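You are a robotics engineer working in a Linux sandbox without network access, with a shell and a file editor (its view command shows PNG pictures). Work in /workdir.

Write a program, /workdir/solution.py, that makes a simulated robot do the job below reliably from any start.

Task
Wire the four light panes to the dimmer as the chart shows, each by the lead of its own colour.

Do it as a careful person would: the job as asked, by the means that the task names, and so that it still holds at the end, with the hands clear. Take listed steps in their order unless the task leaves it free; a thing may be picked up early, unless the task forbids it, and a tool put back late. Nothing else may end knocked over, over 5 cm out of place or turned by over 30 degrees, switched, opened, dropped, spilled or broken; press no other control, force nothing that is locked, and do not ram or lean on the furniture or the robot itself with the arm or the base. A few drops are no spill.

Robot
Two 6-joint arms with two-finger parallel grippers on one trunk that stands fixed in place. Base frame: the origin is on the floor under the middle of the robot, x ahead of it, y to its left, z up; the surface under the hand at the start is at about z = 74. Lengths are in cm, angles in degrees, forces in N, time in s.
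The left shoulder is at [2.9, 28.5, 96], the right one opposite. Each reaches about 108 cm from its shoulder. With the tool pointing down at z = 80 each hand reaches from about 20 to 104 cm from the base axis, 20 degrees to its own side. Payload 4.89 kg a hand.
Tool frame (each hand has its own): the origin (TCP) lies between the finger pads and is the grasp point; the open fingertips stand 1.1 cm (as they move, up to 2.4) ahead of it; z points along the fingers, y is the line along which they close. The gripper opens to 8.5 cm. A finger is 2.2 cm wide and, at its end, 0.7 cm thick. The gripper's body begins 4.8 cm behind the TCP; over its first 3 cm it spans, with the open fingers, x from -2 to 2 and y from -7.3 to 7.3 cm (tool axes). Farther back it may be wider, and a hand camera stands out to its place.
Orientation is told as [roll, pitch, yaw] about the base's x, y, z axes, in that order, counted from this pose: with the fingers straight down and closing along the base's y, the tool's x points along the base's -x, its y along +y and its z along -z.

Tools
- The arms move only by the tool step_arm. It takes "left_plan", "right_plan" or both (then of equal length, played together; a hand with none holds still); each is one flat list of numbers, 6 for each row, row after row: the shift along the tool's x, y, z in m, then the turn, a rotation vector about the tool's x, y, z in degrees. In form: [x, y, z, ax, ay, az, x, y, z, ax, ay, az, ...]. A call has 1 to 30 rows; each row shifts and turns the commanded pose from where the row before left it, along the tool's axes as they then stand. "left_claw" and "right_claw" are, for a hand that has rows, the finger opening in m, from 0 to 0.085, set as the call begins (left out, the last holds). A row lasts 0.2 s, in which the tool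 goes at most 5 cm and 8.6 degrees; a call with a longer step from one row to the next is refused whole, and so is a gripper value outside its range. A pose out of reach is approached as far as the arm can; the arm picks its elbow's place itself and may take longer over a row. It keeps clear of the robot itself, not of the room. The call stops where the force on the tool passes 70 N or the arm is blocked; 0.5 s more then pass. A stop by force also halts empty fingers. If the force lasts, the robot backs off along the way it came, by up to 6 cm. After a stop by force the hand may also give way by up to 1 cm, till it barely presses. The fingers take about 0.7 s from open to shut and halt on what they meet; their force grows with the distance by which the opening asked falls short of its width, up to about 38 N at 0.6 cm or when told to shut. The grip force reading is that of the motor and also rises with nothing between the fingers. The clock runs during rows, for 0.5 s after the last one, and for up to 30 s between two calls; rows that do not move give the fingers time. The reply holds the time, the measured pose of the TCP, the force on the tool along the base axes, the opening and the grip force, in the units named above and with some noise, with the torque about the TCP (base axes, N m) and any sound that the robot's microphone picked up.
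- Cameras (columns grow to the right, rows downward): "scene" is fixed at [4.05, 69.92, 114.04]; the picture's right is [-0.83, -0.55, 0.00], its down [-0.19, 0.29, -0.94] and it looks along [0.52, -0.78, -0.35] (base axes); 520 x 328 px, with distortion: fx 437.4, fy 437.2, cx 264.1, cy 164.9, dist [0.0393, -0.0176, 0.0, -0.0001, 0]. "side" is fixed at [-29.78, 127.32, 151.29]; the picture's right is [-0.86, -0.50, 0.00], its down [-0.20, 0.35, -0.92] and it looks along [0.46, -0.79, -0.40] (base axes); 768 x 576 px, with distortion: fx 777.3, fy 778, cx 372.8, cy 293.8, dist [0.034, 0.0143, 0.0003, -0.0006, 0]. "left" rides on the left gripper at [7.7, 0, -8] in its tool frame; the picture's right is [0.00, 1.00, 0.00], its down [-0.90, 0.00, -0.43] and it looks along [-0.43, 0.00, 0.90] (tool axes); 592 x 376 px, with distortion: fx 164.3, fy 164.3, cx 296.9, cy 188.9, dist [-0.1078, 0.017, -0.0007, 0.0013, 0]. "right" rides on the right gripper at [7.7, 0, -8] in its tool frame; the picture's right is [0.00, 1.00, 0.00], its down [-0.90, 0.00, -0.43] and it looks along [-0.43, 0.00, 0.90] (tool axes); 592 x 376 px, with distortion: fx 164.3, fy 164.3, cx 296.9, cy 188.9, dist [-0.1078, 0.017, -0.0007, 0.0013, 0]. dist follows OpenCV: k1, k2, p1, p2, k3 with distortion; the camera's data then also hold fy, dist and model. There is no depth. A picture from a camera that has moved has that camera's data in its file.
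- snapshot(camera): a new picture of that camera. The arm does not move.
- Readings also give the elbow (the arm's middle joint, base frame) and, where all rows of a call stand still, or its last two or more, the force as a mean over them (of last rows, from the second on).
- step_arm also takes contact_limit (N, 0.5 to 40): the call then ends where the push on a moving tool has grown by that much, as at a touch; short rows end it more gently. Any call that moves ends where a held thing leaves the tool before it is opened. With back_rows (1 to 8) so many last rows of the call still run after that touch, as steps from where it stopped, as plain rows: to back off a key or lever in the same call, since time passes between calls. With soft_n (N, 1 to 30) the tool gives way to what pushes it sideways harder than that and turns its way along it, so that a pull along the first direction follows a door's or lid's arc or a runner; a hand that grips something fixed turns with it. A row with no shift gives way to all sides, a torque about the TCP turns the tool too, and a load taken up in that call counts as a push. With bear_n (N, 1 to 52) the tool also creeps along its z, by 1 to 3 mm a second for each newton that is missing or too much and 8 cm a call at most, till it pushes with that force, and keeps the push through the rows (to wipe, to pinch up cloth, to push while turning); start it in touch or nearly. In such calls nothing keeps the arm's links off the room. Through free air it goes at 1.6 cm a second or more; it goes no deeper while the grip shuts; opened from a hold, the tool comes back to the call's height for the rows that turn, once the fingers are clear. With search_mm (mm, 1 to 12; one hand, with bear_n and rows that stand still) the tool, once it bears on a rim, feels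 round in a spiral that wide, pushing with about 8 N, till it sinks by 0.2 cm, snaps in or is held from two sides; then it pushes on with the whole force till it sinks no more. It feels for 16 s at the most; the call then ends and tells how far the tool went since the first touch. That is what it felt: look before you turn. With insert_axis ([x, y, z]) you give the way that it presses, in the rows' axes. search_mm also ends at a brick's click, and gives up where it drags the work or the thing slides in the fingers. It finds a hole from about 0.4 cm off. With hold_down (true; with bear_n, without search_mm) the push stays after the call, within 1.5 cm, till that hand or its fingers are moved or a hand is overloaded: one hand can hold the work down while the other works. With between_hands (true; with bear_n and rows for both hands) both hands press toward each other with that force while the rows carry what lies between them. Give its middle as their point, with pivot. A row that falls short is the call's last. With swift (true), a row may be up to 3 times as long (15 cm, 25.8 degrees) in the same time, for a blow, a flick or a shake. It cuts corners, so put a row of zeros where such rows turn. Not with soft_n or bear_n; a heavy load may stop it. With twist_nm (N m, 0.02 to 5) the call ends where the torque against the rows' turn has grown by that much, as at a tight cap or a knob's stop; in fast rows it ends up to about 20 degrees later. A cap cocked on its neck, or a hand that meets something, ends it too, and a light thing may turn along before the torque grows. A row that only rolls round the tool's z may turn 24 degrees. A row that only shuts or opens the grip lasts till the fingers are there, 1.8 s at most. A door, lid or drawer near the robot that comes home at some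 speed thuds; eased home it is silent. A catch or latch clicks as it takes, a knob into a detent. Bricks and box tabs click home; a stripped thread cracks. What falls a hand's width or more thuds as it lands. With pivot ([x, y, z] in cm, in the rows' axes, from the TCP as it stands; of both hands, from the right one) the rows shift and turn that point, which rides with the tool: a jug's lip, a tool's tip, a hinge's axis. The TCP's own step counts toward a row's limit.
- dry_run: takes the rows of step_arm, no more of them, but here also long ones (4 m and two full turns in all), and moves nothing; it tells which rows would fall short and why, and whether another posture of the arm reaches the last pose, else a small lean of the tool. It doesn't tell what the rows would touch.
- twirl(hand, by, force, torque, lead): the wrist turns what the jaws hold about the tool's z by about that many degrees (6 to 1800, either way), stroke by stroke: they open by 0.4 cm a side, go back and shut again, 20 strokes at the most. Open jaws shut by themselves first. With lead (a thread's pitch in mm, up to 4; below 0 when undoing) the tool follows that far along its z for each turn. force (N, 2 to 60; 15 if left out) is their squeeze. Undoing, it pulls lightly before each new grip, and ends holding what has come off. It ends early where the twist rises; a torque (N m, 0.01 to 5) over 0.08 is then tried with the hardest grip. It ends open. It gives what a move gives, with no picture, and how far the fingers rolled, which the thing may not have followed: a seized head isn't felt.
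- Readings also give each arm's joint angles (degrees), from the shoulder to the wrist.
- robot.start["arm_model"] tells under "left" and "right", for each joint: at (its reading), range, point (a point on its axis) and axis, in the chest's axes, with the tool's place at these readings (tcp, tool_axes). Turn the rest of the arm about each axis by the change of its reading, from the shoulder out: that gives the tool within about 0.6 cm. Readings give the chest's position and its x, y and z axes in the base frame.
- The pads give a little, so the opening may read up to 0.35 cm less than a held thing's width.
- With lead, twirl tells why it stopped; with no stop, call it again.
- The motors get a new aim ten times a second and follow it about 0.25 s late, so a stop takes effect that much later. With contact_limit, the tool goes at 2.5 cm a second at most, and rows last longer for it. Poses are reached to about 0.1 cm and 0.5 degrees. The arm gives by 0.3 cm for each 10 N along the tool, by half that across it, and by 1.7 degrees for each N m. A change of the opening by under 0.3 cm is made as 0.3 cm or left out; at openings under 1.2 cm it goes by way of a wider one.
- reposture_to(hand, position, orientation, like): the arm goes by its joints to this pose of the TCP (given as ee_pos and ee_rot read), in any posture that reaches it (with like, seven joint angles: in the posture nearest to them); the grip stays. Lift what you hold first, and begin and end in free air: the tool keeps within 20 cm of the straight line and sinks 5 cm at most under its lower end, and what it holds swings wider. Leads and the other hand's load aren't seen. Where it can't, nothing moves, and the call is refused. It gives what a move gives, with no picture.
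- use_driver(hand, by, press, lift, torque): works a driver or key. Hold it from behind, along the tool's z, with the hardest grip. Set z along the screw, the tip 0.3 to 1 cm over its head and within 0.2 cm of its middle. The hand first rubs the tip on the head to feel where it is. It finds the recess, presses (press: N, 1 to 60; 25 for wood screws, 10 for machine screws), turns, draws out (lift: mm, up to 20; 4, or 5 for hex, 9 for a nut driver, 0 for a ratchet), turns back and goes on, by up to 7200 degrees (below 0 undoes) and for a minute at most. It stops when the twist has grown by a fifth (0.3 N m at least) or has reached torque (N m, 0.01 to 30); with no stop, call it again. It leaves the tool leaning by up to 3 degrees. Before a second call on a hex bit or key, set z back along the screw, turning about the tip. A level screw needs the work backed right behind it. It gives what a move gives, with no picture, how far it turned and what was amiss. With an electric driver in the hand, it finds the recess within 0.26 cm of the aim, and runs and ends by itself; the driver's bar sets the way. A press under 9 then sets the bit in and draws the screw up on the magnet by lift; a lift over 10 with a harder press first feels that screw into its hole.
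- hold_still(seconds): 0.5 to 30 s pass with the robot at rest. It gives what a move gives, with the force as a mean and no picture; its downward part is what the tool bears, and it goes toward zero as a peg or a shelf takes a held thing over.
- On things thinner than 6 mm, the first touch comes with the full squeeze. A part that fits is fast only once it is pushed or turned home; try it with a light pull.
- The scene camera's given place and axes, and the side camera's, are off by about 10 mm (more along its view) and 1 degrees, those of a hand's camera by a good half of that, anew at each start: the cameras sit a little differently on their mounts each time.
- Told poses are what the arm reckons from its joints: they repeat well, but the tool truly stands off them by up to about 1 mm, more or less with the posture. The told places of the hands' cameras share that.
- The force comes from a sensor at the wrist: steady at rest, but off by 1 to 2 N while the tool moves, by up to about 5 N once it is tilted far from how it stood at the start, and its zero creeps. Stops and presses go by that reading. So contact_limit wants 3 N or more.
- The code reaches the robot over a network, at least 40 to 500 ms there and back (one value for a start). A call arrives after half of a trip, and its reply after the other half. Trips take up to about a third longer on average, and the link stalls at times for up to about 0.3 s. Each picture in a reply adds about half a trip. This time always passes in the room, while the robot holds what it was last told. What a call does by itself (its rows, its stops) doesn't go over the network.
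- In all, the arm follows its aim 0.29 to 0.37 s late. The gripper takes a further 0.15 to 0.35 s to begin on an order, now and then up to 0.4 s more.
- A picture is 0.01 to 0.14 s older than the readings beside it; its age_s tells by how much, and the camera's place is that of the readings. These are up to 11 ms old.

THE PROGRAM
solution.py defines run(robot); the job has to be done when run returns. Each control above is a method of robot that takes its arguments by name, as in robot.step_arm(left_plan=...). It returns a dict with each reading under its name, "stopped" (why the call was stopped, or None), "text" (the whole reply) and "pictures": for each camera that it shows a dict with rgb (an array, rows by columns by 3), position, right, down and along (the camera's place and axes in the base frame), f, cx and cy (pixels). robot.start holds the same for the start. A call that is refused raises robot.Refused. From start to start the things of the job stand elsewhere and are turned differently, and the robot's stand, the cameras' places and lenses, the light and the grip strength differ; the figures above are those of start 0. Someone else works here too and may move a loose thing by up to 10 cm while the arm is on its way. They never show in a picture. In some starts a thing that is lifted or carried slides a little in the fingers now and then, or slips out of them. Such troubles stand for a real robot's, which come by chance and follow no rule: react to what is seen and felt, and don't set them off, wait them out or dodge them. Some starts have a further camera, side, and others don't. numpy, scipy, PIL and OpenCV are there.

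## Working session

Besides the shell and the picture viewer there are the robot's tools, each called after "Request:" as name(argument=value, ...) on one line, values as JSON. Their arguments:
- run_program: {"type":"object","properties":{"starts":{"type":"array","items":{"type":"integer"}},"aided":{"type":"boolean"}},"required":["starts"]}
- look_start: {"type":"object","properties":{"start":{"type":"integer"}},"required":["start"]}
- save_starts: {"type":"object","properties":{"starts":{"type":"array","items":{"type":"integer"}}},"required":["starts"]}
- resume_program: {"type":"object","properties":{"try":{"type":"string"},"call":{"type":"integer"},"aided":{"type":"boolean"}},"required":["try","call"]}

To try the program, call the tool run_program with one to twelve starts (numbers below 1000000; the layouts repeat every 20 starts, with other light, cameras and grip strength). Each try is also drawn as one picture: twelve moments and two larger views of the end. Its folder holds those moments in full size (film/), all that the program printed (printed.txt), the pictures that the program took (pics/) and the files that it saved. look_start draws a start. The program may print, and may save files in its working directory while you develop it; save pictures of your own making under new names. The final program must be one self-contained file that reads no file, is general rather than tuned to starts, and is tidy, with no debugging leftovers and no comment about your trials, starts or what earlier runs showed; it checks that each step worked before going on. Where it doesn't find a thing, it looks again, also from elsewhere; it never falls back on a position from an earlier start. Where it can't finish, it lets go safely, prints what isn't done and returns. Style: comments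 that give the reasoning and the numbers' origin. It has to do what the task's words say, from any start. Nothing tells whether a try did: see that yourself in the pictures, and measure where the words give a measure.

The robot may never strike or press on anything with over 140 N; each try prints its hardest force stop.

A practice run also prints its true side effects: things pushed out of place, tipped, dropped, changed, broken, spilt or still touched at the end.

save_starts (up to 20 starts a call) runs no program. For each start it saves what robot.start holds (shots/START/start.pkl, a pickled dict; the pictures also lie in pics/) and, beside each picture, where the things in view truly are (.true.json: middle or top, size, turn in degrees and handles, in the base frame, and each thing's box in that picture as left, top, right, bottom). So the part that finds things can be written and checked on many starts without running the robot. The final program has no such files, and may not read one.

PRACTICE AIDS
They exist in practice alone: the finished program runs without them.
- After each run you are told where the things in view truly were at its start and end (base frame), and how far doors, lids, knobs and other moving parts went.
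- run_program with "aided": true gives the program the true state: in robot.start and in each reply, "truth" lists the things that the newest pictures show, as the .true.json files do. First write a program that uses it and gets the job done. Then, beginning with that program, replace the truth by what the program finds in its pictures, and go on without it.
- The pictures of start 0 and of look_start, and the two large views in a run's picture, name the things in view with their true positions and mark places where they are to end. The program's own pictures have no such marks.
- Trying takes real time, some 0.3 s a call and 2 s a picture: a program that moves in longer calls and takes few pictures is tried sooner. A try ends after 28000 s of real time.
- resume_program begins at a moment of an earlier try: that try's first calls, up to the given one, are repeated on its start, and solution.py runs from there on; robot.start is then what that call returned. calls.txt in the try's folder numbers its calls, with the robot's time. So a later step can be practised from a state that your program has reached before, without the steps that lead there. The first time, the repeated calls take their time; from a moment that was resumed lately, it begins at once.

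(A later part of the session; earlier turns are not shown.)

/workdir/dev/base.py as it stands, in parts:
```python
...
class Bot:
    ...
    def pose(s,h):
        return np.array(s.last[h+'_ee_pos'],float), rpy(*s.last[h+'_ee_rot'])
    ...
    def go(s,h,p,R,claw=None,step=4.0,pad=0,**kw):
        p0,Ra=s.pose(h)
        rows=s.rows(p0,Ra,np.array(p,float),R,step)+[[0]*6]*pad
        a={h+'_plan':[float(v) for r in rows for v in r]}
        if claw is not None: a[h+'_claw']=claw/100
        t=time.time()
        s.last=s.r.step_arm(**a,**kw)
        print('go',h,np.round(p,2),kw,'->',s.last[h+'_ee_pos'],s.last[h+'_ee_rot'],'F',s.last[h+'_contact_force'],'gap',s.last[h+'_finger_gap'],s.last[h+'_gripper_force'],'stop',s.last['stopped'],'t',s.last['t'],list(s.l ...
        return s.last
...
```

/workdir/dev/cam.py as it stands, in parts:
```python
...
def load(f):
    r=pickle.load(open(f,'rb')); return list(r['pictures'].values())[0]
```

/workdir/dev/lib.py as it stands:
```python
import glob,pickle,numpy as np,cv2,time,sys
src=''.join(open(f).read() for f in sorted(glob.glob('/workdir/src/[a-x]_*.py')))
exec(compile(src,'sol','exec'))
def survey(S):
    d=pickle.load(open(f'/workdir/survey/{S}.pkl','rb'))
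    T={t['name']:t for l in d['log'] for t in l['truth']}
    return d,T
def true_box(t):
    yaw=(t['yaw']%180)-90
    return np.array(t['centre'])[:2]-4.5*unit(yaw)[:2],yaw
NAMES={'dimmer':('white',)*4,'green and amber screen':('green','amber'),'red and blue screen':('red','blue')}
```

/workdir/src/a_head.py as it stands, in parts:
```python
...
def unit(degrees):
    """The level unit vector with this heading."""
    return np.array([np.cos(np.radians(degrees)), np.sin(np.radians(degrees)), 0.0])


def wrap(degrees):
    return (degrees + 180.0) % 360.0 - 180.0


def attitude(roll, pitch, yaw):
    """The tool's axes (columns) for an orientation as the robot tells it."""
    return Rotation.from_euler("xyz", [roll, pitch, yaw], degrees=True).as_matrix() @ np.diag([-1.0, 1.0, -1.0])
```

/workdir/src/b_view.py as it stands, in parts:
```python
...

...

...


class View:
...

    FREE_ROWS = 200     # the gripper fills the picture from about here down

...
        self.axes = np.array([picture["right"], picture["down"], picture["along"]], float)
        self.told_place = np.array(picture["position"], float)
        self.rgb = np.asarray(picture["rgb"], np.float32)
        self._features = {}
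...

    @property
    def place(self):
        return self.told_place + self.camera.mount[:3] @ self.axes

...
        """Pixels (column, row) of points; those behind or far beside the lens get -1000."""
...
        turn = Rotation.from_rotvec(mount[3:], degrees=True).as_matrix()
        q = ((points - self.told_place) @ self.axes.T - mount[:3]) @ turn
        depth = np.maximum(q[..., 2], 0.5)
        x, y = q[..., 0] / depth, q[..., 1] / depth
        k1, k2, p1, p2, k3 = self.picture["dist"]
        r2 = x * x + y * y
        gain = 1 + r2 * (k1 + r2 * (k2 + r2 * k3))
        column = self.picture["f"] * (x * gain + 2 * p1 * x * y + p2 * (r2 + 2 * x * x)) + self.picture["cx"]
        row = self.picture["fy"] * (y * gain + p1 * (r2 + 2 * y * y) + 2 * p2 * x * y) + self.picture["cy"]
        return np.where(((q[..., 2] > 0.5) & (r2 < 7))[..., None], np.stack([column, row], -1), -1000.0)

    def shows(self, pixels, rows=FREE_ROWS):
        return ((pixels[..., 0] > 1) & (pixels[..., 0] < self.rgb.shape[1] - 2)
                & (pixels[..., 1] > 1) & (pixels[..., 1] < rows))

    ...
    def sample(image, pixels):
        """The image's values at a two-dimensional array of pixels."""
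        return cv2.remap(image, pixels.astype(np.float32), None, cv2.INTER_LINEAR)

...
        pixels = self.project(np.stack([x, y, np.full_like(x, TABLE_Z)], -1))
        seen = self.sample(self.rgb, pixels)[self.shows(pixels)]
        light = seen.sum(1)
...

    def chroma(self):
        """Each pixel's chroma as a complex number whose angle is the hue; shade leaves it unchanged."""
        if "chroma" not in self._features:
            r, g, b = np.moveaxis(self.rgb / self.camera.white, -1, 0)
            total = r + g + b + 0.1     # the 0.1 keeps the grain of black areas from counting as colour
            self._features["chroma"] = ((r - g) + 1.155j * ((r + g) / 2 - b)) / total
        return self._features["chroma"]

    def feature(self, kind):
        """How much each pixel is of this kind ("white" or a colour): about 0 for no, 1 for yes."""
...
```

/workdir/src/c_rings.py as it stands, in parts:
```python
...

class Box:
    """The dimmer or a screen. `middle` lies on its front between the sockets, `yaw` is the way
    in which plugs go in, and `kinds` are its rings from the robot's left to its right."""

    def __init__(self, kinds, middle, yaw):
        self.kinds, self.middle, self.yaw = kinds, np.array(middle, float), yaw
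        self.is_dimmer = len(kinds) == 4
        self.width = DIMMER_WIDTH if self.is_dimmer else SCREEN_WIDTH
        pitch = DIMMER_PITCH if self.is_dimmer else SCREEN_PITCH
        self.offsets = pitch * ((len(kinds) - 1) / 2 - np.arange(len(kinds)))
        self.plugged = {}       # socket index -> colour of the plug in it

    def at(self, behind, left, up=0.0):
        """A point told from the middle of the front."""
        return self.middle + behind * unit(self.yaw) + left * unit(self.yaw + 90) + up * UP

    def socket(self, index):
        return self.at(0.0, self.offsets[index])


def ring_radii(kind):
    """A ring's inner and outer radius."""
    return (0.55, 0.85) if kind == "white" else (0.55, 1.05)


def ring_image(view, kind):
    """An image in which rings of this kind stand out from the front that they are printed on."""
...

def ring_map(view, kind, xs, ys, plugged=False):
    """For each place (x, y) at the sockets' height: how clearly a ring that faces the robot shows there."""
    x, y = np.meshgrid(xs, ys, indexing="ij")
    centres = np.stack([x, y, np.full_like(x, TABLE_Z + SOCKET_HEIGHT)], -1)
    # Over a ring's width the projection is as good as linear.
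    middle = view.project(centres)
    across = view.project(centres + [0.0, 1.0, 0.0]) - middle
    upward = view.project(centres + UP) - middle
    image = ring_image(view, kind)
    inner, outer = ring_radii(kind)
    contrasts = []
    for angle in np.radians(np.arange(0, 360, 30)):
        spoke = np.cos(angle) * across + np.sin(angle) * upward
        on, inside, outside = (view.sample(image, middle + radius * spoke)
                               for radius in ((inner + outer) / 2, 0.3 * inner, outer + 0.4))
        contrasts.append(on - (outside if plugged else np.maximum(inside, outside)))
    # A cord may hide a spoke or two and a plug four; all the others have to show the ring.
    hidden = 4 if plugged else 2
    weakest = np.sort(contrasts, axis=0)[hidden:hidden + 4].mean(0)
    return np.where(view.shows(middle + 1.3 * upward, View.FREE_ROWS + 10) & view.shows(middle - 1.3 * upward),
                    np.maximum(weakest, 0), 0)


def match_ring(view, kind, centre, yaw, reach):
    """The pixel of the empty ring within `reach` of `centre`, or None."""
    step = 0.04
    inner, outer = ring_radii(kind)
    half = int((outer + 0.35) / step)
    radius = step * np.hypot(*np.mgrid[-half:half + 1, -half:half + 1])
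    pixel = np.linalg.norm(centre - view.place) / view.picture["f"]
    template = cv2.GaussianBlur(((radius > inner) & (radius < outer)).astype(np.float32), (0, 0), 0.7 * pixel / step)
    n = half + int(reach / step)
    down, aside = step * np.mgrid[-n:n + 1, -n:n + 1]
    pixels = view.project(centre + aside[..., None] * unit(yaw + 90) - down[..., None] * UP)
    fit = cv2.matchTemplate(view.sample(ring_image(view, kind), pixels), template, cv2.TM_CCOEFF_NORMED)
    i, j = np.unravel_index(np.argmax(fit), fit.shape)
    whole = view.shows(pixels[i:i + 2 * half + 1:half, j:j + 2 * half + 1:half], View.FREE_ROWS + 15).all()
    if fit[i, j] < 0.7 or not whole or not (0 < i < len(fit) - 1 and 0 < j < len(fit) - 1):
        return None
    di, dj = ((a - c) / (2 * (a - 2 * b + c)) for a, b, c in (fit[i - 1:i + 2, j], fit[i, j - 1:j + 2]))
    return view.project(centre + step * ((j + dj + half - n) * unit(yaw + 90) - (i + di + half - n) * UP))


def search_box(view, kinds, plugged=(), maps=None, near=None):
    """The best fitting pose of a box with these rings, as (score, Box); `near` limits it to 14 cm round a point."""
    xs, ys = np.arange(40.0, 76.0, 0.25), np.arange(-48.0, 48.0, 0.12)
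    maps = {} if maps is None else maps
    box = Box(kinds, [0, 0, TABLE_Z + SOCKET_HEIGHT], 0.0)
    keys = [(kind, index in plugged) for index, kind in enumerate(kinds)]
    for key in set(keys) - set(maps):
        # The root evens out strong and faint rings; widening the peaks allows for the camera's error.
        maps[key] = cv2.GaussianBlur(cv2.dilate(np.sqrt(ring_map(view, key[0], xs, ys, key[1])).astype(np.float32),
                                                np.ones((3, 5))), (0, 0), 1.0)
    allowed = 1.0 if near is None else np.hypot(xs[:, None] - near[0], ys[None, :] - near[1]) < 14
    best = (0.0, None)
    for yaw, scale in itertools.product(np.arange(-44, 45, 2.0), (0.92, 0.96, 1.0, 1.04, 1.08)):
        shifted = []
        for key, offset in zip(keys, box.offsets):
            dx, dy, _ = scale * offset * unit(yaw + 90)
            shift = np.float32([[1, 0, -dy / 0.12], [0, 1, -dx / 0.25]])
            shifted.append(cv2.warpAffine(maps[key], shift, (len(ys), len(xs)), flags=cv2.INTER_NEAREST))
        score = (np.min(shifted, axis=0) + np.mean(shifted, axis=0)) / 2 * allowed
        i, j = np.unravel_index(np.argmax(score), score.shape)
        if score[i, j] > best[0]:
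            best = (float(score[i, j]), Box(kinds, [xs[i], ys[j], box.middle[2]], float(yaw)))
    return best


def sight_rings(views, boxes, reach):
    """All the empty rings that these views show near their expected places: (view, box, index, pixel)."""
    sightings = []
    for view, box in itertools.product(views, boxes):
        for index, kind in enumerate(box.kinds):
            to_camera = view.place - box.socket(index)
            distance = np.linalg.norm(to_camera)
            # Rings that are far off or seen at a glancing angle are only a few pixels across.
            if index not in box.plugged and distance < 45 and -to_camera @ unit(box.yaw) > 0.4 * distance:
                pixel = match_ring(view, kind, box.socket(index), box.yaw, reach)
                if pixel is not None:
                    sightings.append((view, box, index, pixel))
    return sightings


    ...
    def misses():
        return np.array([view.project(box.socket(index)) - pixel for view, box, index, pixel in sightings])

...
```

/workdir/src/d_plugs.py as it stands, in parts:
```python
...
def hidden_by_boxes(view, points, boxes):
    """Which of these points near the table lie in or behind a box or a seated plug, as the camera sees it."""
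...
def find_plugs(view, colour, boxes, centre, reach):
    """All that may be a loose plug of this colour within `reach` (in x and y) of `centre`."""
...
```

View /workdir/dev/t.png

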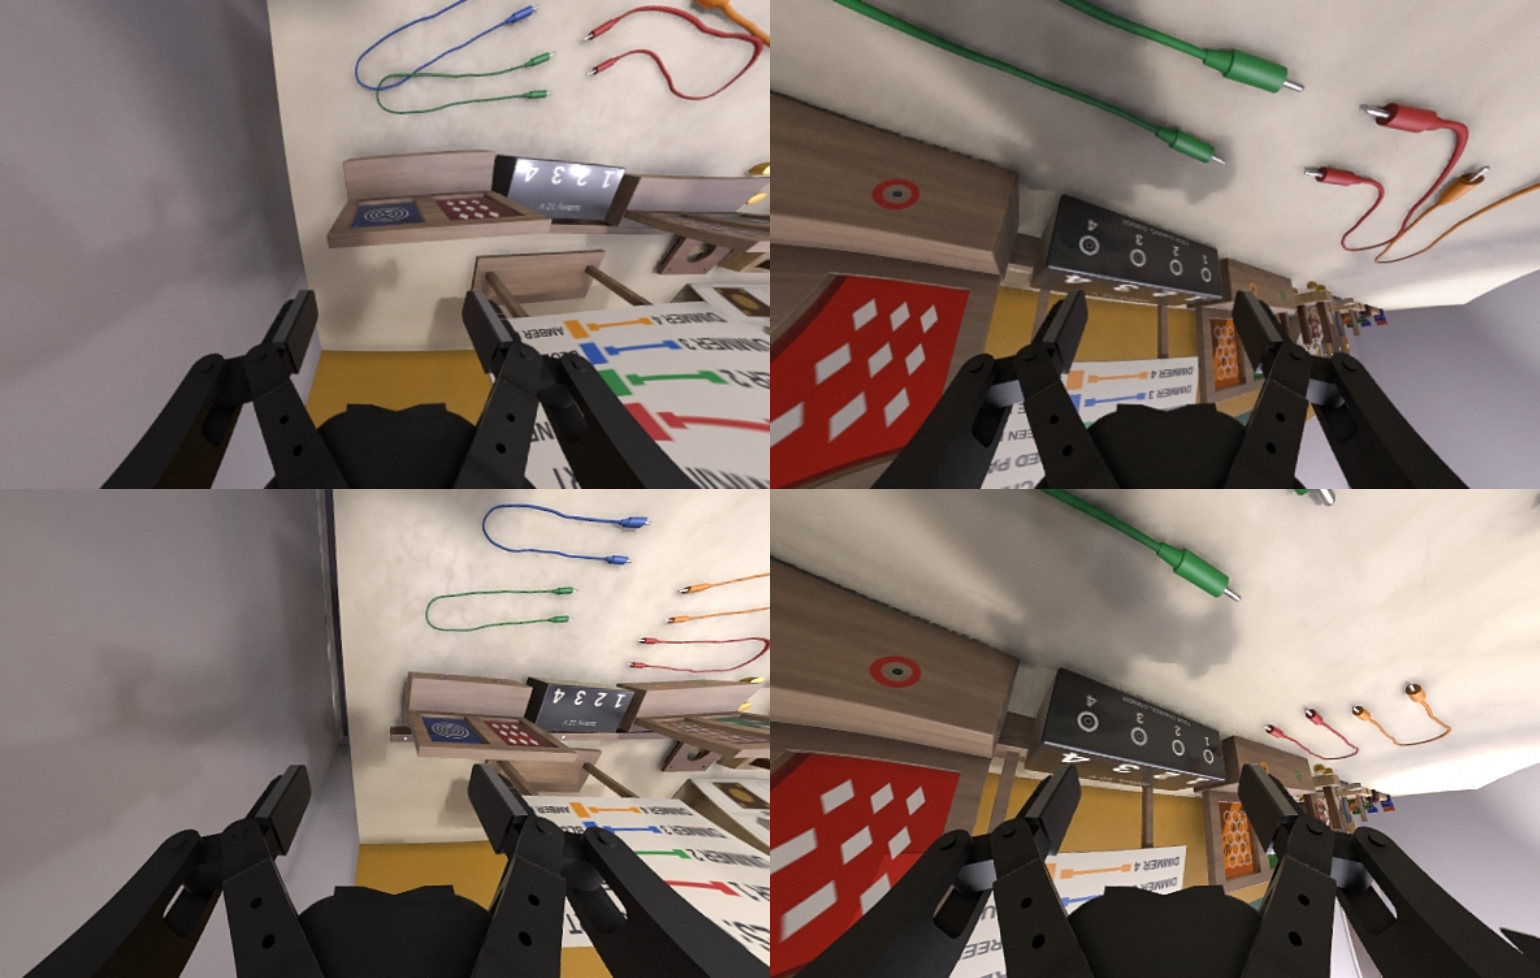

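```bash
cd /workdir; ls src; python - <<'E'
import re
s=open('src/b_view.py').read()
old=s[s.index('class View:'):s.index('    @property\n    def place')]
new='''class Camera:
    """What is learnt about a hand camera: the error of its told mount (shift and turn in its own
    axes), and the colour in which it sees the bare table."""

    def __init__(self):
        self.mount = np.zeros(6)
        self.white = None


class View:
    """One picture of a hand camera."""

    FREE_ROWS = 200     # the gripper fills the picture from about here down

    def __init__(self, picture, camera):
        self.picture, self.camera = picture, camera
        self.axes = np.array([picture["right"], picture["down"], picture["along"]], float)
        self.told_place = np.array(picture["position"], float)
        self.rgb = np.asarray(picture["rgb"], np.float32)
        self._features = {}
        if camera.white is None:
            camera.white = self.table_colour()

'''
s=s.replace(old,new)
s=s.replace('self.told_place + self.mount[:3] @ self.axes','self.told_place + self.camera.mount[:3] @ self.axes')
s=s.replace('def project(self, points, mount=None):','def project(self, points):').replace('        mount = self.mount if mount is None else mount\n','        mount = self.camera.mount\n')
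old=s[s.index('    @property\n    def white'):s.index('    def chroma')]
new='''    def table_colour(self):
        """Dividing by this cancels the camera's brightness and cast. A camera's first picture is mostly
        bare table, so the median of the lighter half leaves out leads, boxes and shadows."""
        x, y = np.meshgrid(np.arange(26.0, 56.0, 0.7), np.arange(-36.0, 36.0, 0.7))
        pixels = self.project(np.stack([x, y, np.full_like(x, TABLE_Z)], -1))
        seen = self.sample(self.rgb, pixels)[self.shows(pixels)]
        light = seen.sum(1)
        return np.median(seen[light >= np.median(light)], axis=0)

'''
s=s.replace(old,new).replace('self.rgb / self.white','self.rgb / self.camera.white')
open('src/b_view.py','w').write(s)
E
cat >> src/d_plugs.py <<'E'

def read_chart(view, dimmer):
    """The colours for the dimmer's sockets 1 to 4, or None. The chart's rows name these sockets in
    turn, and each has a patch of its colour: four patches in an evenly spaced column."""
    step = 0.15
    up, left = np.meshgrid(np.arange(38.0, -4.0, -step), np.arange(36.0, -36.0, -step), indexing="ij")
    # The chart stands some 24 cm behind the dimmer's front; the limits below allow for a third more or less.
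    pixels = view.project(dimmer.middle + np.stack([np.full_like(up, 24.0), left, up], -1))
    patches = []
    for colour in COLOURS:
        mask = ((view.sample(view.feature(colour), pixels) > 0.45) & view.shows(pixels)).astype(np.uint8)
        _, _, stats, centres = cv2.connectedComponentsWithStats(cv2.morphologyEx(mask, cv2.MORPH_OPEN, np.ones((9, 9))))
        patches.append([(colour, step * centre) for size, centre in zip(step * stats[1:, 2:4], centres[1:])
                        if size.max() < 5.0])
    best = (0.7, None)
    for column in itertools.product(*(found[:8] for found in patches)):
        column = sorted(column, key=lambda patch: patch[1][1])
        steps = np.diff([centre for _, centre in column], axis=0)
        drift, pitch = steps.mean(0)
        unevenness = np.abs(steps - steps.mean(0)).max()
        if 2.5 < pitch < 7.0 and abs(drift) < pitch / 2 and unevenness < best[0]:
            best = (unevenness, [colour for colour, _ in column])
    return best[1]

E
cat > src/e_arm.py <<'E'

# ---------------------------------------------------------------- the arms and the room they need

FINGERTIP = 2.41        # how far the nearly shut fingers reach past the TCP, found by touching the table


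class Pose:
    """A place of the TCP with its orientation as [roll, pitch, yaw]. The yaw may pass 180, which
    says which way round the wrist is wound."""

    def __init__(self, place, angles):
        self.place, self.angles = np.array(place, float), np.array(angles, float)
        self.axes = attitude(*self.angles)

    def shifted(self, shift):
        return Pose(self.place + shift, self.angles)

    def at_height(self, z):
        return Pose([*self.place[:2], z], self.angles)

    def towards(self, other, step=4.0):
        """Even steps to the other pose, within a row's limits of 5 cm and 8.6 degrees."""
        shift, turn = other.place - self.place, other.angles - self.angles
        count = max(1, int(np.ceil(max(np.linalg.norm(shift) / step, np.abs(turn).sum() / 8.0))))
        return [Pose(self.place + shift * k / count, self.angles + turn * k / count) for k in range(1, count + 1)]


def hand_balls(opening):
    """Balls (x, y, z, radius; tool axes) that fill the hand, after its outline in the fixed cameras' pictures."""
    balls = []
    for x, side in itertools.product((-1, 1), (-1, 1)):
        for back in (0.45, 1.3, 2.2, 3.2):      # the pads
            balls.append((0.7 * x, side * (opening / 2 + 0.3 + 0.15 * back), FINGERTIP - back, 0.45))
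        for back, span, follows in ((4.3, 3.0, 1), (5.2, 4.2, 1), (6.6, 5.1, 0.7), (7.6, 5.9, 0.5),
                                    (8.6, 6.6, 0.2), (10.2, 5.8, 0)):       # their linkage, at an opening of 2
            balls.append((x, side * (span - 1.0 + follows * (opening - 2) / 2), FINGERTIP - back, 1.1))
    balls += [(0.0, 0.0, -4.5, 2.6)] + [(0.0, 0.0, z, 4.2) for z in (-9.5, -12.0, -15.0, -18.0, -21.0)]
    balls += [(x, y, -9.5, 2.3) for x in (6.0, 8.4) for y in (-1.0, 1.0)]       # the camera
    return np.array(balls + [(-4.0, 0.0, -13.0, 2.2)])      # the cable's socket


class Arm:
    """One arm's shape: a turning base, two long links in an upright plane, and an offset wrist."""

    def __init__(self, hand, start):
        model = start["arm_model"][hand]
        in_base = np.array(start["chest position"]) + np.array(model["point"] + [model["tcp"]]) @ start["chest axes"]
        self.base, shoulder, _, elbow, wrist_1, wrist_2, _, tcp = in_base
        self.side = 1.0 if hand == "left" else -1.0
        across, tool_z = np.array(model["axis"][1]), np.array(model["tool_axes"][2])

        def in_plane(link):
            return np.linalg.norm(link - (link @ across) * across)

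        self.upper, self.fore = in_plane(elbow - shoulder), in_plane(wrist_1 - elbow)
        self.offset = abs((wrist_2 - self.base) @ across)
        self.tool = (tcp - wrist_2) @ tool_z
        self.wrist = np.linalg.norm(tcp - self.tool * tool_z - wrist_2)

    def balls(self, pose, opening):
        """Balls that fill the hand, the wrist and the forearm at this pose; None if it is out of reach."""
        centre = pose.place - self.tool * pose.axes[:, 2]
        dx, dy, _ = centre - self.base
        if np.hypot(dx, dy) < self.offset + 6:
            return None
        heading = np.degrees(np.arctan2(dy, dx) + self.side * np.arcsin(self.offset / np.hypot(dx, dy)))
        ahead, across = unit(heading), unit(heading + 90)
        link = np.cross(pose.axes[:, 2], across)
        link /= np.linalg.norm(link)
        wrist_2 = centre - self.wrist * link
        wrist_1 = wrist_2 + self.side * self.offset * across
        out, up = (wrist_1 - self.base) @ ahead, wrist_1[2] - self.base[2]
        span = np.hypot(out, up)
        # The last joint stops at 175 degrees. The yaw tells which of its turns is meant.
        roll = np.degrees(np.arctan2(np.cross(link, pose.axes[:, 0]) @ pose.axes[:, 2], -link @ pose.axes[:, 0]))
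        roll += 360 * np.round((pose.angles[2] - heading - roll) / 360)
        if not 16 < span < self.upper + self.fore - 1.0 or abs(roll) > 171:
            return None
        rise = np.arctan2(up, out) + np.arccos((self.upper ** 2 + span ** 2 - self.fore ** 2) / (2 * self.upper * span))
        elbow = self.base + self.upper * (np.cos(rise) * ahead + np.sin(rise) * UP)
        hand = hand_balls(opening)
        hand[:, :3] = pose.place + hand[:, :3] @ pose.axes.T
        housings = [centre, wrist_2, (wrist_1 + wrist_2) / 2, *np.linspace(wrist_1, elbow, 6)]
        return np.vstack([hand, np.column_stack([housings, np.full(len(housings), 5.5)])])


def room_to_boxes(balls, boxes):
    """The least distance from these balls to the boxes, their plugs, and the chart and wall beyond them."""
    room = np.inf
    for box in boxes:
        # Blocks as (from, to) in: behind the front, to the left, above the table.
        blocks = [((0, -box.width / 2, -9), (BOX_DEPTH, box.width / 2, BOX_HEIGHT))]
        if box.is_dimmer:
            blocks += [((13, -32, -9), (60, 32, 36)), ((-90, -99, -9), (60, -62, 99))]
        else:
            blocks += [((UPRIGHT_FROM, -box.width / 2, -9), (BOX_DEPTH, box.width / 2, UPRIGHT_HEIGHT))]
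        blocks += [((-BODY_LENGTH - RELIEF_LENGTH, box.offsets[index] - PLUG_RADIUS, SOCKET_HEIGHT - PLUG_RADIUS),
                    (0, box.offsets[index] + PLUG_RADIUS, SOCKET_HEIGHT + PLUG_RADIUS)) for index in box.plugged]
        local = (balls[:, :3] - box.at(0, 0, -SOCKET_HEIGHT)) @ np.array([unit(box.yaw), unit(box.yaw + 90), UP]).T
        for low, high in blocks:
            outside = np.linalg.norm(np.maximum(np.maximum(low - local, local - high), 0), axis=1)
            room = min(room, (outside - balls[:, 3]).min())
    return room


def room_between(balls, others):
    distances = np.linalg.norm(balls[:, None, :3] - others[None, :, :3], axis=-1)
    return (distances - balls[:, None, 3] - others[None, :, 3]).min()

E
cat > dev/t5.py <<'E'
from lib import *
C=pickle.load(open('cal.pkl','rb'))
for S in range(20):
    d,T=survey(S); M,bs=C[S]; boxes=[Box(*b) for b in bs]
    cam=Camera(); cam.mount[:]=M['left']; View(d['log'][0]['pic'],cam)
    order=read_chart(View(d['log'][4]['pic'],cam),boxes[0])
    err=0; rooms=[]
    for l in d['log']:
        h=l['hand']; a=Arm(h,d['start']); r=l['read']
        b=a.balls(Pose(r[h+'_ee_pos'],r[h+'_ee_rot']),8.5)
        e=b[-1,:3]-r[h+'_elbow']; err=max(err,abs(e[2])); rooms.append(room_to_boxes(b,boxes))
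    print(S,order,round(err,2),np.round(min(rooms),1),np.round([a.upper,a.fore,a.offset,a.tool,a.wrist],2) if S==0 else '')
E
cd dev; python t5.py
```

```text
a_head.py
b_view.py
c_rings.py
d_plugs.py
0 ['red', 'green', 'blue', 'amber'] 0.07 2.6 [42.5 39.2 13.4 24.2 10. ]
1 ['red', 'green', 'blue', 'amber'] 0.06 2.5 
2 ['red', 'green', 'blue', 'amber'] 0.05 2.5 
3 ['red', 'green', 'blue', 'amber'] 0.06 2.5 
4 ['red', 'green', 'blue', 'amber'] 0.06 2.4 
5 ['red', 'green', 'blue', 'amber'] 0.06 2.7 
6 ['red', 'green', 'blue', 'amber'] 0.05 2.3 
7 ['red', 'green', 'blue', 'amber'] 0.06 2.3 
8 ['red', 'green', 'blue', 'amber'] 0.05 1.5 
9 ['red', 'green', 'blue', 'amber'] 0.05 2.7 
10 ['red', 'green', 'blue', 'amber'] 0.07 2.2 
11 ['red', 'green', 'blue', 'amber'] 0.05 2.5 
12 ['red', 'green', 'blue', 'amber'] 0.07 2.2 
13 ['red', 'green', 'blue', 'amber'] 0.08 2.5 
14 ['red', 'green', 'blue', 'amber'] 0.07 2.2 
15 ['red', 'green', 'blue', 'amber'] 0.07 2.6 
16 ['red', 'green', 'blue', 'amber'] 0.05 2.4 
17 ['red', 'green', 'blue', 'amber'] 0.06 1.5 
18 ['red', 'green', 'blue', 'amber'] 0.07 1.6 
19 ['red', 'green', 'blue', 'amber'] 0.09 2.2 
```

```bash
cd /workdir; cat > src/f_rig.py <<'E'

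# ---------------------------------------------------------------- moving

class Trouble(Exception):
    """A step did not work."""


class Rig:
    """The robot, with what is known of the room that it has to keep clear of."""

    def __init__(self, robot):
        self.robot, self.reading = robot, robot.start
        self.arms = {hand: Arm(hand, robot.start) for hand in HANDS}
        self.cameras = {hand: Camera() for hand in HANDS}
        self.boxes = []

    def pose(self, hand):
        roll, pitch, yaw = self.reading[hand + "_ee_rot"]
        joints = self.reading[hand + "_joint angles"]
        yaw += 360 * round((joints[-1] - joints[0] - yaw) / 360)    # the first and last joints make the yaw
        return Pose(self.reading[hand + "_ee_pos"], [roll, pitch, yaw])

    def gap(self, hand):
        return self.reading[hand + "_finger_gap"]

    def force(self, hand):
        return np.array(self.reading[hand + "_contact_force"])

    def heard(self, sound):
        return any(line.startswith("heard") and sound in line for line in self.reading["text"].splitlines())

    def look(self, hand):
        return View(self.robot.snapshot(camera=hand)["pictures"][hand], self.cameras[hand])

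    def move(self, routes, opening=None, step=4.0, rest=0, **options):
        """Take each hand named straight through its list of poses, then rest for some rows.
        Gives why the robot stopped early, or None."""
        plans = {}
        for hand, route in routes.items():
            poses = [self.pose(hand)]
            for pose in route:
                poses += poses[-1].towards(pose, step)
            plans[hand] = [[*(a.axes.T @ (b.place - a.place) / 100),
                            *Rotation.from_matrix(a.axes.T @ b.axes).as_rotvec(degrees=True)]
                           for a, b in zip(poses, poses[1:])]
        count = max(map(len, plans.values())) + rest
        for first in range(0, count, 30):
            orders = dict(options)
            for hand, plan in plans.items():
                rows = (plan + [[0.0] * 6] * count)[first:min(first + 30, count)]
                orders[hand + "_plan"] = [float(value) for row in rows for value in row]
                if opening is not None:
                    orders[hand + "_claw"] = opening / 100
            self.reading = self.robot.step_arm(**orders)
            if self.reading["stopped"]:
                return self.reading["stopped"]
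        return None

    def grip(self, hand, opening):
        # One row at rest lasts until the fingers are there.
        self.move({hand: []}, opening, rest=1)

    def settle(self, hand, pose):
        """Take out the millimetre or so by which a long move misses."""
        for _ in range(2):
            now = self.pose(hand)
            if np.linalg.norm(now.place - pose.place) > 0.04 or np.abs(now.angles - pose.angles).max() > 0.4:
                self.move({hand: [pose]}, rest=1, contact_limit=8)

    def room(self, hand, pose, opening, other=None):
        """The room left round an arm at this pose, with the other arm's balls as given or as it stands."""
        balls = self.arms[hand].balls(pose, opening)
        if balls is None:
            return -np.inf
        if other is None:
            mate = other_hand(hand)
            other = self.arms[mate].balls(self.pose(mate), self.gap(mate))
        # The robot itself keeps its arms some way apart, hence the extra margin between them.
        return min(room_to_boxes(balls, self.boxes), np.inf if other is None else room_between(balls, other) - 1.5)

    def route(self, hand, goal, opening):
        """A way to the goal that stays above the leads and clear of the boxes and the other arm, or None."""
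        start = self.pose(hand)
        opening = max(opening, self.gap(hand))
        needed = min(1.2, self.room(hand, start, opening), self.room(hand, goal, opening)) - 0.3
        if self.room(hand, goal, opening) < 0:
            return None
        for height, back in ((TRAVEL_Z, 0), (TRAVEL_Z, 7), (TRAVEL_Z + 6, 7), (OVER_SCREENS_Z, 0), (OVER_SCREENS_Z, 9),
                             (TRAVEL_Z, 16), (OVER_SCREENS_Z + 10, 12)):
            first, last = (pose.at_height(max(pose.place[2], height)) for pose in (start, goal))
            route = [first, first.shifted([-back, 0, 0]), last.shifted([-back, 0, 0]), last, goal]
            route = [b for a, b in zip([start] + route, route) if np.linalg.norm(b.place - a.place) > 0.01 or b is goal]
            steps = (pose for a, b in zip([start] + route, route) for pose in a.towards(b, 2.0))
            if all(self.room(hand, pose, opening) >= needed for pose in steps):
                return route
        return None

    def travel(self, hand, goal, opening=None, **options):
        """Go to the goal by a free way and come to rest there."""
        route = self.route(hand, goal, opening or 0.0)
        if route is None:
            raise Trouble(f"the {hand} hand has no free way")
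        stopped = self.move({hand: route}, opening, rest=1, **options)
        if stopped or np.linalg.norm(self.pose(hand).place - goal.place) > 1.0:
            raise Trouble(f"the {hand} hand did not arrive: {stopped}")


def other_hand(hand):
    return HANDS[1 - HANDS.index(hand)]

E
python - <<'E'
s=open('/workdir/src/e_arm.py').read()
s=s.replace('''found by touching the table
''','''found by touching the table
TRAVEL_Z = TABLE_Z + 11.0           # the fingertips pass 2 cm over the boxes' feet, and 4 over seated plugs
OVER_SCREENS_Z = TABLE_Z + 25.0     # and here 3 cm over the screens' frames
''',1)
open('/workdir/src/e_arm.py','w').write(s)
s=open('/workdir/src/c_rings.py').read()
old=s[s.index('def ring_map'):s.index('def match_ring')]
new='''def socket_map(view, kind, plug, xs, ys):
    """For each place (x, y) at the sockets' height: how clearly a socket that faces the robot shows
    there, by its ring or, if `plug` names a colour, by the plug in it."""
    x, y = np.meshgrid(xs, ys, indexing="ij")
    centres = np.stack([x, y, np.full_like(x, TABLE_Z + SOCKET_HEIGHT)], -1)
    # Over a ring's width the projection is as good as linear.
    middle = view.project(centres)
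    across = view.project(centres + [0.0, 1.0, 0.0]) - middle
    upward = view.project(centres + UP) - middle
    if plug:
        body = [view.sample(view.feature(plug), view.project(centres - [out, 0.0, 0.0]) + aside * across)
                for out, aside in itertools.product((0.6, 1.3, 2.0), (-0.3, 0.3))]
        clear = 0.4 * np.sort(body, axis=0)[1]      # 0.4 is a usual ring's contrast
    else:
        image = ring_image(view, kind)
        inner, outer = ring_radii(kind)
        contrasts = []
        for angle in np.radians(np.arange(0, 360, 30)):
            spoke = np.cos(angle) * across + np.sin(angle) * upward
            on, inside, outside = (view.sample(image, middle + radius * spoke)
                                   for radius in ((inner + outer) / 2, 0.3 * inner, outer + 0.4))
            contrasts.append(on - np.maximum(inside, outside))
        clear = np.sort(contrasts, axis=0)[2:6].mean(0)     # a cord may hide a spoke or two
    whole = view.shows(middle + 1.3 * upward, View.FREE_ROWS + 10) & view.shows(middle - 1.3 * upward)
    return np.where(whole, np.maximum(clear, 0), 0).astype(np.float32)


'''
s=s.replace(old,new)
old=s[s.index('def search_box'):s.index('def sight_rings')]
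new='''def search_box(view, kinds, plugged=None, near=None, maps=None):
    """The best fitting pose of a box with these rings and plugs, as (score, Box). With `near`, a point,
    only 13 cm round it are searched: nobody moves a thing by more than 10. `maps` keeps the work done."""
    dx, dy = 0.25, 0.12     # the view is less sharp in depth
    xs, ys = np.arange(38.0, 78.0, dx), np.arange(-52.0, 52.0, dy)
    maps = {} if maps is None else maps
    box = Box(kinds, [0, 0, TABLE_Z + SOCKET_HEIGHT], 0.0)
    keys = [(kind, (plugged or {}).get(index)) for index, kind in enumerate(kinds)]
    for key in set(keys) - set(maps):
        # The root evens out strong and faint rings; widening the peaks allows for the camera's error.
        maps[key] = cv2.GaussianBlur(cv2.dilate(np.sqrt(socket_map(view, *key, xs, ys)), np.ones((3, 5))), (0, 0), 1.0)
    allowed = 1.0 if near is None else np.hypot(xs[:, None] - near[0], ys[None, :] - near[1]) < 13
    best = (0.0, None)
    for yaw, scale in itertools.product(np.arange(-44, 45, 2.0), (0.94, 1.0, 1.06)):
        shifted = []
        for key, offset in zip(keys, box.offsets):
            x, y, _ = scale * offset * unit(yaw + 90)
            shift = np.float32([[1, 0, -y / dy], [0, 1, -x / dx]])
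            shifted.append(cv2.warpAffine(maps[key], shift, (len(ys), len(xs)), flags=cv2.INTER_NEAREST))
        score = (0.7 * np.min(shifted, axis=0) + 0.3 * np.mean(shifted, axis=0)) * allowed
        i, j = np.unravel_index(np.argmax(score), score.shape)
        if score[i, j] > best[0]:
            best = (float(score[i, j]), Box(kinds, [xs[i], ys[j], box.middle[2]], float(yaw)))
    return best


def find_boxes(views):
    """The dimmer and the two screens, whichever colours share a screen; None if one is not seen clearly."""
    maps = [{} for _ in views]

    def best_of(orders):
        return max((search_box(view, kinds, maps=done) for kinds in orders for view, done in zip(views, maps)),
                   key=lambda found: found[0])

    screens = {pair: best_of([pair, pair[::-1]]) for pair in itertools.combinations(COLOURS, 2)}
    choices = [[screens[a], screens[b]] for a, b in itertools.combinations(screens, 2) if not set(a) & set(b)]
    found = [best_of([("white",) * 4])] + max(choices, key=lambda two: two[0][0] + two[1][0])
    return [box for _, box in found] if min(score for score, _ in found) > CLEAR_BOX else None


'''
s=s.replace(old,new)
s=s.replace('''class Box:''','''CLEAR_BOX = 0.22    # a box in plain view scores 0.3 to 0.8 in the search, bare wood and table under 0.15


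class Box:''',1)
open('/workdir/src/c_rings.py','w').write(s)
E
cat > dev/t1.py <<'E'
from lib import *
for S in range(20):
    d,T=survey(S); s=f'{S:2d}'; t0=time.time()
    cams={h:Camera() for h in HANDS}
    V=[View(l['pic'],cams[l['hand']]) for l in d['log']]
    bs=find_boxes(V[2:4])
    for b in bs:
        n=[k for k,v in NAMES.items() if v==b.kinds][0]; p,yaw=true_box(T[n])
        s+=f' | {max(search_box(v,b.kinds)[0] for v in V[2:4]):.2f} {np.linalg.norm(b.middle[:2]-p):.1f} {b.yaw-yaw:3.0f}'
        s+=f' top {max(search_box(v,b.kinds)[0] for v in V[0:2]):.2f} far {search_box(V[2],b.kinds,near=b.middle+[0,25*(-1 if b.middle[1]>0 else 1),0])[0]:.2f}'
    print(s,round(time.time()-t0,1))
E
cd dev; python t1.py
```

```text
 0 | 0.52 0.5  -1 top 0.03 far 0.04 | 0.64 0.6   1 top 0.08 far 0.14 | 0.54 1.4   0 top 0.12 far 0.17 4.6
 1 | 0.51 0.3   1 top 0.26 far 0.05 | 0.74 0.2   1 top 0.13 far 0.17 | 0.50 0.9  -1 top 0.14 far 0.14 4.4
 2 | 0.55 0.5   2 top 0.08 far 0.04 | 0.58 0.6   0 top 0.07 far 0.16 | 0.52 1.1   2 top 0.08 far 0.10 4.4
 3 | 0.47 0.8   0 top 0.16 far 0.03 | 0.74 0.6  -2 top 0.09 far 0.13 | 0.57 1.2   0 top 0.15 far 0.08 4.2
 4 | 0.55 0.0  -1 top 0.17 far 0.03 | 0.84 0.7  -1 top 0.23 far 0.19 | 0.68 0.8   0 top 0.14 far 0.17 4.5
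 5 | 0.41 1.1  -2 top 0.02 far 0.03 | 0.67 1.1  -2 top 0.08 far 0.20 | 0.62 0.9  -3 top 0.10 far 0.11 4.4
 6 | 0.48 1.5  -1 top 0.02 far 0.04 | 0.78 1.7  -2 top 0.08 far 0.11 | 0.41 1.4  -1 top 0.11 far 0.12 4.3
 7 | 0.47 0.6  -1 top 0.24 far 0.05 | 0.67 0.7  -3 top 0.10 far 0.23 | 0.71 1.4  -3 top 0.10 far 0.13 4.3
 8 | 0.52 0.9  -1 top 0.05 far 0.04 | 0.78 0.3   1 top 0.11 far 0.27 | 0.67 0.7   1 top 0.12 far 0.19 4.6
 9 | 0.56 1.6  -1 top 0.30 far 0.05 | 0.76 1.7  -1 top 0.18 far 0.17 | 0.65 0.6  -1 top 0.12 far 0.24 4.1
10 | 0.50 1.2   1 top 0.24 far 0.05 | 0.76 1.1   0 top 0.17 far 0.14 | 0.53 0.7   0 top 0.10 far 0.18 4.1
11 | 0.50 1.0   1 top 0.22 far 0.05 | 0.84 0.3   2 top 0.21 far 0.17 | 0.64 0.3  -1 top 0.11 far 0.14 4.4
12 | 0.47 0.4   0 top 0.20 far 0.03 | 0.72 1.4  -1 top 0.19 far 0.12 | 0.62 0.6   0 top 0.12 far 0.16 4.4
13 | 0.54 2.1   1 top 0.23 far 0.04 | 0.81 1.9   0 top 0.31 far 0.23 | 0.69 0.8  -1 top 0.27 far 0.14 4.1
14 | 0.49 0.9  -1 top 0.03 far 0.04 | 0.77 0.8  -2 top 0.25 far 0.13 | 0.42 0.7   0 top 0.11 far 0.12 4.1
15 | 0.46 0.5   0 top 0.17 far 0.04 | 0.74 0.3  -3 top 0.09 far 0.20 | 0.69 1.5   1 top 0.09 far 0.11 4.2
16 | 0.45 0.4   1 top 0.02 far 0.04 | 0.59 1.3   0 top 0.08 far 0.19 | 0.56 0.5   2 top 0.08 far 0.10 4.1
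17 | 0.54 0.4  -1 top 0.13 far 0.05 | 0.81 0.5  -1 top 0.22 far 0.17 | 0.62 0.3   0 top 0.23 far 0.18 4.3
18 | 0.53 0.7   0 top 0.06 far 0.04 | 0.70 0.6   1 top 0.12 far 0.11 | 0.46 0.4  -1 top 0.10 far 0.13 4.1
19 | 0.55 1.1   0 top 0.34 far 0.05 | 0.73 1.0   0 top 0.16 far 0.11 | 0.74 1.1   1 top 0.24 far 0.16 4.1
```

```bash
cd /workdir; sed -i 's/^CLEAR_BOX = .*/CLEAR_BOX = 0.3     # a box in plain view scores 0.4 to 0.85 in the search, anything else under 0.3/' src/c_rings.py
cat > src/g_plan.py <<'E'

# ---------------------------------------------------------------- choosing grasps and holds

GRASP_Z = TABLE_Z + FINGERTIP + 0.06    # the fingertips just clear the table
GRASP_BACK = 0.25       # the TCP behind the body's middle: the pads then end 0.45 cm short of its front
OPENING = 2.2           # 0.55 cm of play on each side of a plug, and little room for a cord to get between
PLUG_DROP = GRASP_Z - TABLE_Z - PLUG_RADIUS     # a held plug's axis below the TCP
PIN_REACH = GRASP_BACK + BODY_LENGTH / 2 + PIN_LENGTH       # its pin's tip ahead of the TCP
HOLD_FORCE = 45.0       # a box slides at about 7 N and a plug latches at 16; this makes the box stand about 30


class Grasp:
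    """A way to take a plug. Only a `square` one holds it fit for plugging in; the others serve to move it."""

    def __init__(self, plug, hand, pose, opening, square, cost):
        self.plug, self.hand, self.pose, self.opening, self.square, self.cost = plug, hand, pose, opening, square, cost


def cord_in(view, boxes, pose, half_length, half_width, plug=None):
    """How many cm of cord lie in a rectangle on the table under this pose, not counting the plug's own end."""
    along, aside = np.meshgrid(np.arange(-half_length, half_length + 0.05, 0.1),
                               np.arange(-half_width, half_width + 0.05, 0.1))
    yaw = pose.angles[2]
    points = pose.at_height(TABLE_Z + 0.3).place + along[..., None] * unit(yaw) + aside[..., None] * unit(yaw + 90)
    pixels = view.project(points)
    cord = np.zeros(along.shape)
    for colour in COLOURS:
        likeness = view.sample(view.feature(colour), pixels)
        if plug is not None:
            # Seen at a slant the plug covers more than its own width, and its rim may take on a near hue.
            sight = view.place - plug.middle
            widening = np.hypot(1, sight @ unit(plug.heading + 90) / sight[2])
            off_axis = np.abs((points - plug.middle + 0.25 * sight / sight[2]) @ unit(plug.heading + 90))
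            if abs(wrap(COLOURS[colour][0] - COLOURS[plug.colour][0])) < 45:
                likeness = likeness * (off_axis > PLUG_RADIUS * widening + 0.3)
        cord = np.maximum(cord, likeness)
    return float(cord[(cord > 0.15) & ~hidden_by_boxes(view, points, boxes)].sum() * 0.1 ** 2 / 0.3)


def room_for_grasp(arm, boxes, pose, opening):
    """The least room while the hand comes straight down to this pose."""
    rooms = []
    for z in (TRAVEL_Z, TABLE_Z + 8, TABLE_Z + 5, pose.place[2]):
        balls = arm.balls(pose.at_height(z), opening)
        rooms.append(-np.inf if balls is None else room_to_boxes(balls, boxes))
    return min(rooms)


def square_grasp(arms, boxes, view, plug, hand):
    """The grasp from straight above with the pin pointing away from the camera, or None."""
    place = plug.middle - GRASP_BACK * unit(plug.heading)
    # The wrist cannot reach a gap of 18 degrees, but the shutting pads turn a plug by half of that.
    for skew, turns in itertools.product((0, 5, -5, 10, -10), (0, 360, -360)):
        pose = Pose([*place[:2], GRASP_Z], [0, 0, wrap(plug.heading) + skew + turns])
        if room_for_grasp(arms[hand], boxes, pose, OPENING) > 0.3:
            cord = cord_in(view, boxes, pose.shifted(0.5 * unit(plug.heading)), 1.9, OPENING / 2 + 0.8, plug)
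            return Grasp(plug, hand, pose, OPENING, True, cord)
    return None


def rough_grasp(arms, boxes, view, plug):
    """Any grasp that will move a plug which lies close to a box, under a cord or out of its hand's
    reach: askew, leaning, or by the cord just behind it. None if there is none."""
    grasps = []
    for (back, skew), flip, pitch in itertools.product(
            [(0.0, skew) for skew in (0, 25, -25, 45, -45, 65, -65, 90)] + [(3.3, skew) for skew in (0, 35, -35)],
            (0, 180), (0, 20, -20)):
        opening = OPENING + 3.6 * abs(np.sin(np.radians(skew))) ** 2 + (0.6 if back else 0)
        tips = plug.middle - back * unit(plug.heading)
        tips[2] = GRASP_Z - FINGERTIP + 1.1 * abs(np.sin(np.radians(pitch)))    # a leaning pad's corner is lower
        for hand, turns in itertools.product(HANDS, (0, 360, -360)):
            pose = Pose(tips, [0, pitch, wrap(plug.heading + skew + flip) + turns])
            pose = pose.shifted(-FINGERTIP * pose.axes[:, 2])
            room = room_for_grasp(arms[hand], boxes, pose, opening)
            if room > 0.2 and not (back and pitch):
                cord = cord_in(view, boxes, Pose(tips, pose.angles), 1.4, opening / 2 + 0.8, plug)
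                cost = cord + abs(skew) / 100 + abs(pitch) / 60 + 0.1 * back + max(0.0, 1.0 - room)
                grasps.append(Grasp(plug, hand, pose, opening, False, cost + abs(pose.angles[2]) / 1000))
    return min(grasps, key=lambda grasp: grasp.cost, default=None)


def plugging_hand(box, index):
    """The hand on the socket's side of the box, so that the arms do not cross when the other holds it."""
    return "left" if box.offsets[index] > 0 else "right"


def plugging_pose(box, index, depth):
    """The TCP's pose with the held plug's pin this deep in the socket."""
    return Pose(box.at(depth - PIN_REACH, box.offsets[index], PLUG_DROP), [0, 0, box.yaw])


def viewing_pose(box, index, distance):
    """The hand tipped forward in front of a socket, which brings the box's front out from behind the fingers."""
    return Pose(box.at(-distance, box.offsets[index]), [0, -45, box.yaw]).at_height(TRAVEL_Z)


def holding_poses(arms, boxes, box, index):
    """Poses, best first, in which the other hand's shut fingertips rest on the box while this socket is plugged."""
    hand = plugging_hand(box, index)
    arm, holder = arms[hand], arms[other_hand(hand)]
    plugging = [arm.balls(pose, OPENING) for pose in (
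        plugging_pose(box, index, PIN_LENGTH), plugging_pose(box, index, PIN_LENGTH).at_height(TRAVEL_Z),
        plugging_pose(box, index, -2.0), viewing_pose(box, index, 6.0))]
    if any(balls is None for balls in plugging):
        return []
    plugging = np.vstack(plugging)
    corners = np.array(list(itertools.product((0, BOX_DEPTH), (-box.width / 2, box.width / 2))))
    ranked = []
    for behind, lever, lean, tip_back, turn in itertools.product(
            (2.5, 4.5) if box.is_dimmer else (2.5,), np.arange(6.0, 15.1, 1.5), (0, 12, 24), (0, 12, 24), (0, 25, -25)):
        left = box.offsets[index] - arm.side * lever
        if abs(left) > box.width / 2 - 1.8:
            continue
        pose = Pose(box.at(behind, left, BOX_HEIGHT - SOCKET_HEIGHT), [arm.side * lean, -tip_back, box.yaw + turn])
        pose = pose.shifted(-FINGERTIP * pose.axes[:, 2])
        # The pads themselves are meant to touch, so the room is judged with the hand a little higher.
        balls, above = (holder.balls(pose.shifted(rise * UP), 0.0) for rise in (1.6, 4.0))
        if balls is None or above is None:
            continue
        room = min(room_to_boxes(balls, boxes), room_to_boxes(above, boxes), room_between(balls, plugging) - 2.5)
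        # The box turns about the fingertips when the push's moment passes that of the friction at its corners.
        load = 3 + HOLD_FORCE * np.prod(1 - np.abs(corners - [behind, left]) / [BOX_DEPTH, box.width], axis=1)
        stands = 0.55 * load @ np.linalg.norm(corners - [behind, left], axis=1) / lever
        if room > 0.6:
            ranked.append((min(stands, 32) + 6 * min(room, 1.5) - (lean + tip_back) / 8 - abs(turn) / 20, pose))
    return [pose for _, pose in sorted(ranked, key=lambda entry: -entry[0])]

E
cat > dev/t6.py <<'E'
from lib import *
C=pickle.load(open('cal.pkl','rb'))
for S in range(20):
    d,T=survey(S); M,bs=C[S]; boxes=[Box(*b) for b in bs]; t0=time.time()
    arms={h:Arm(h,d['start']) for h in HANDS}; s=f'{S:2d}'
    for b in boxes:
        for i in range(len(b.kinds)):
            ps=holding_poses(arms,boxes,b,i)
            if not ps: s+=' NONE'; continue
            p=ps[0]; tip=p.place+FINGERTIP*p.axes[:,2]-b.socket(i)
            s+=f' {len(ps)}:{abs(tip@unit(b.yaw+90)):.0f}/{p.angles[0]:.0f},{p.angles[1]:.0f},{p.angles[2]-b.yaw:.0f}'
    cams={h:Camera() for h in HANDS}
    for h in HANDS: cams[h].mount[:]=M[h]
    V=[View(l['pic'],cams[l['hand']]) for l in d['log'][:2]]
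    s+=' |'
    for c,v,h in (('red',V[0],'left'),('amber',V[0],'right'),('green',V[1],'left'),('blue',V[1],'right')):
        for p in find_plugs(v,c,boxes,[42,0],35)[:2]:
            g=square_grasp(arms,boxes,v,p,h)
            if g is None:
                g=rough_grasp(arms,boxes,v,p); s+=f' {c[0]}R({g.hand[0]},{wrap(g.pose.angles[2]-p.heading):.0f},{g.pose.angles[1]:.0f},{np.linalg.norm((g.pose.place-p.middle)[:2]):.1f},{g.cost:.1f})' if g else ' NOGRASP'
            elif g.cost>0.05: s+=f' {c[0]}{g.cost:.1f}'
    print(s,round(time.time()-t0,1))
E
cd dev; python t6.py
```

```text
 0 9:12/24,0,-25 NONE NONE 20:10/-24,0,0 9:12/24,0,-25 9:12/-24,0,25 9:12/24,0,-25 9:12/-24,0,25 | a2.4 2.5
 1 2:14/24,-24,0 NONE NONE 9:12/-24,0,25 9:12/24,0,-25 9:12/-24,0,25 9:12/24,0,-25 9:12/-24,0,25 | gR(l,-45,-20,0.8,0.8) 2.4
 2 30:11/24,0,0 NONE NONE 1:14/-24,-12,25 NONE 9:12/-24,0,25 8:12/24,0,-25 9:12/-24,0,25 | 2.0
 3 10:12/24,0,-25 NONE NONE 4:14/-12,0,25 9:12/24,0,-25 9:12/-24,0,25 9:12/24,0,-25 9:12/-24,0,25 | 2.1
 4 8:10/24,0,0 NONE NONE 8:12/-24,0,25 9:12/24,0,-25 9:12/-24,0,25 9:12/24,0,-25 9:12/-24,0,25 | r0.2 2.1
 5 2:13/24,-24,0 NONE NONE 20:10/-24,0,0 9:12/24,0,-25 9:12/-24,0,25 9:12/24,0,-25 9:12/-24,0,25 | rR(l,90,-20,0.8,1.2) 2.3
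 6 23:10/24,0,0 NONE NONE 3:13/-12,0,25 9:12/24,0,-25 9:12/-24,0,25 8:12/24,0,-25 9:12/-24,0,25 | g0.3 gR(l,-45,-20,0.8,0.9) 2.4
 7 NONE NONE NONE 6:12/-24,0,25 9:12/24,0,-25 9:12/-24,0,25 9:12/24,0,-25 NONE | rR(l,135,-20,0.8,0.8) gR(l,-45,0,0.0,0.5) 2.5
 8 30:11/24,0,0 NONE NONE 7:11/-24,0,0 9:12/24,0,-25 9:12/-24,0,25 5:12/24,0,-25 9:12/-24,0,25 | 2.1
 9 NONE NONE NONE 9:12/-24,0,25 9:12/24,0,-25 9:12/-24,0,25 9:12/24,0,-25 NONE | 1.9
10 29:10/24,0,0 NONE NONE 26:11/-24,0,0 9:12/24,0,-25 9:12/-24,0,25 9:12/24,0,-25 8:12/-24,0,25 | 2.1
11 27:10/24,0,0 NONE NONE 9:12/-24,0,25 9:12/24,0,-25 9:12/-24,0,25 9:12/24,0,-25 9:12/-24,0,25 | g2.7 2.1
12 24:10/24,0,0 NONE NONE 22:10/-24,0,0 9:12/24,0,-25 9:12/-24,0,25 8:12/24,0,-25 9:12/-24,0,25 | 2.0
13 16:12/24,0,-25 NONE NONE 9:12/-24,0,25 9:12/24,0,-25 9:12/-24,0,25 9:12/24,0,-25 NONE | rR(l,90,0,0.0,0.9) 2.2
14 NONE NONE NONE 22:11/-24,0,0 9:12/24,0,-25 9:12/-24,0,25 9:12/24,0,-25 9:12/-24,0,25 | rR(l,65,0,0.0,0.7) 2.3
15 8:12/24,0,-25 NONE NONE 10:10/-24,0,0 9:12/24,0,-25 9:12/-24,0,25 9:12/24,0,-25 9:12/-24,0,25 | gR(l,-65,0,0.0,0.7) 2.4
16 NONE NONE NONE 25:10/-24,0,0 9:12/24,0,-25 9:12/-24,0,25 9:12/24,0,-25 9:12/-24,0,25 | rR(l,135,0,0.0,0.5) a0.9 2.4
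17 25:10/24,0,0 NONE NONE 17:10/-24,0,0 9:12/24,0,-25 9:12/-24,0,25 7:12/24,0,-25 9:12/-24,0,25 | a2.2 gR(l,-45,-20,0.8,0.8) 2.4
18 19:10/24,0,0 NONE NONE NONE 9:12/24,0,-25 9:12/-24,0,25 6:12/24,0,-25 9:12/-24,0,25 | b2.0 2.2
19 8:12/24,0,-25 NONE NONE 17:12/-24,0,25 9:12/24,0,-25 9:12/-24,0,25 9:12/24,0,-25 9:12/-24,0,25 | a0.1 2.1
```

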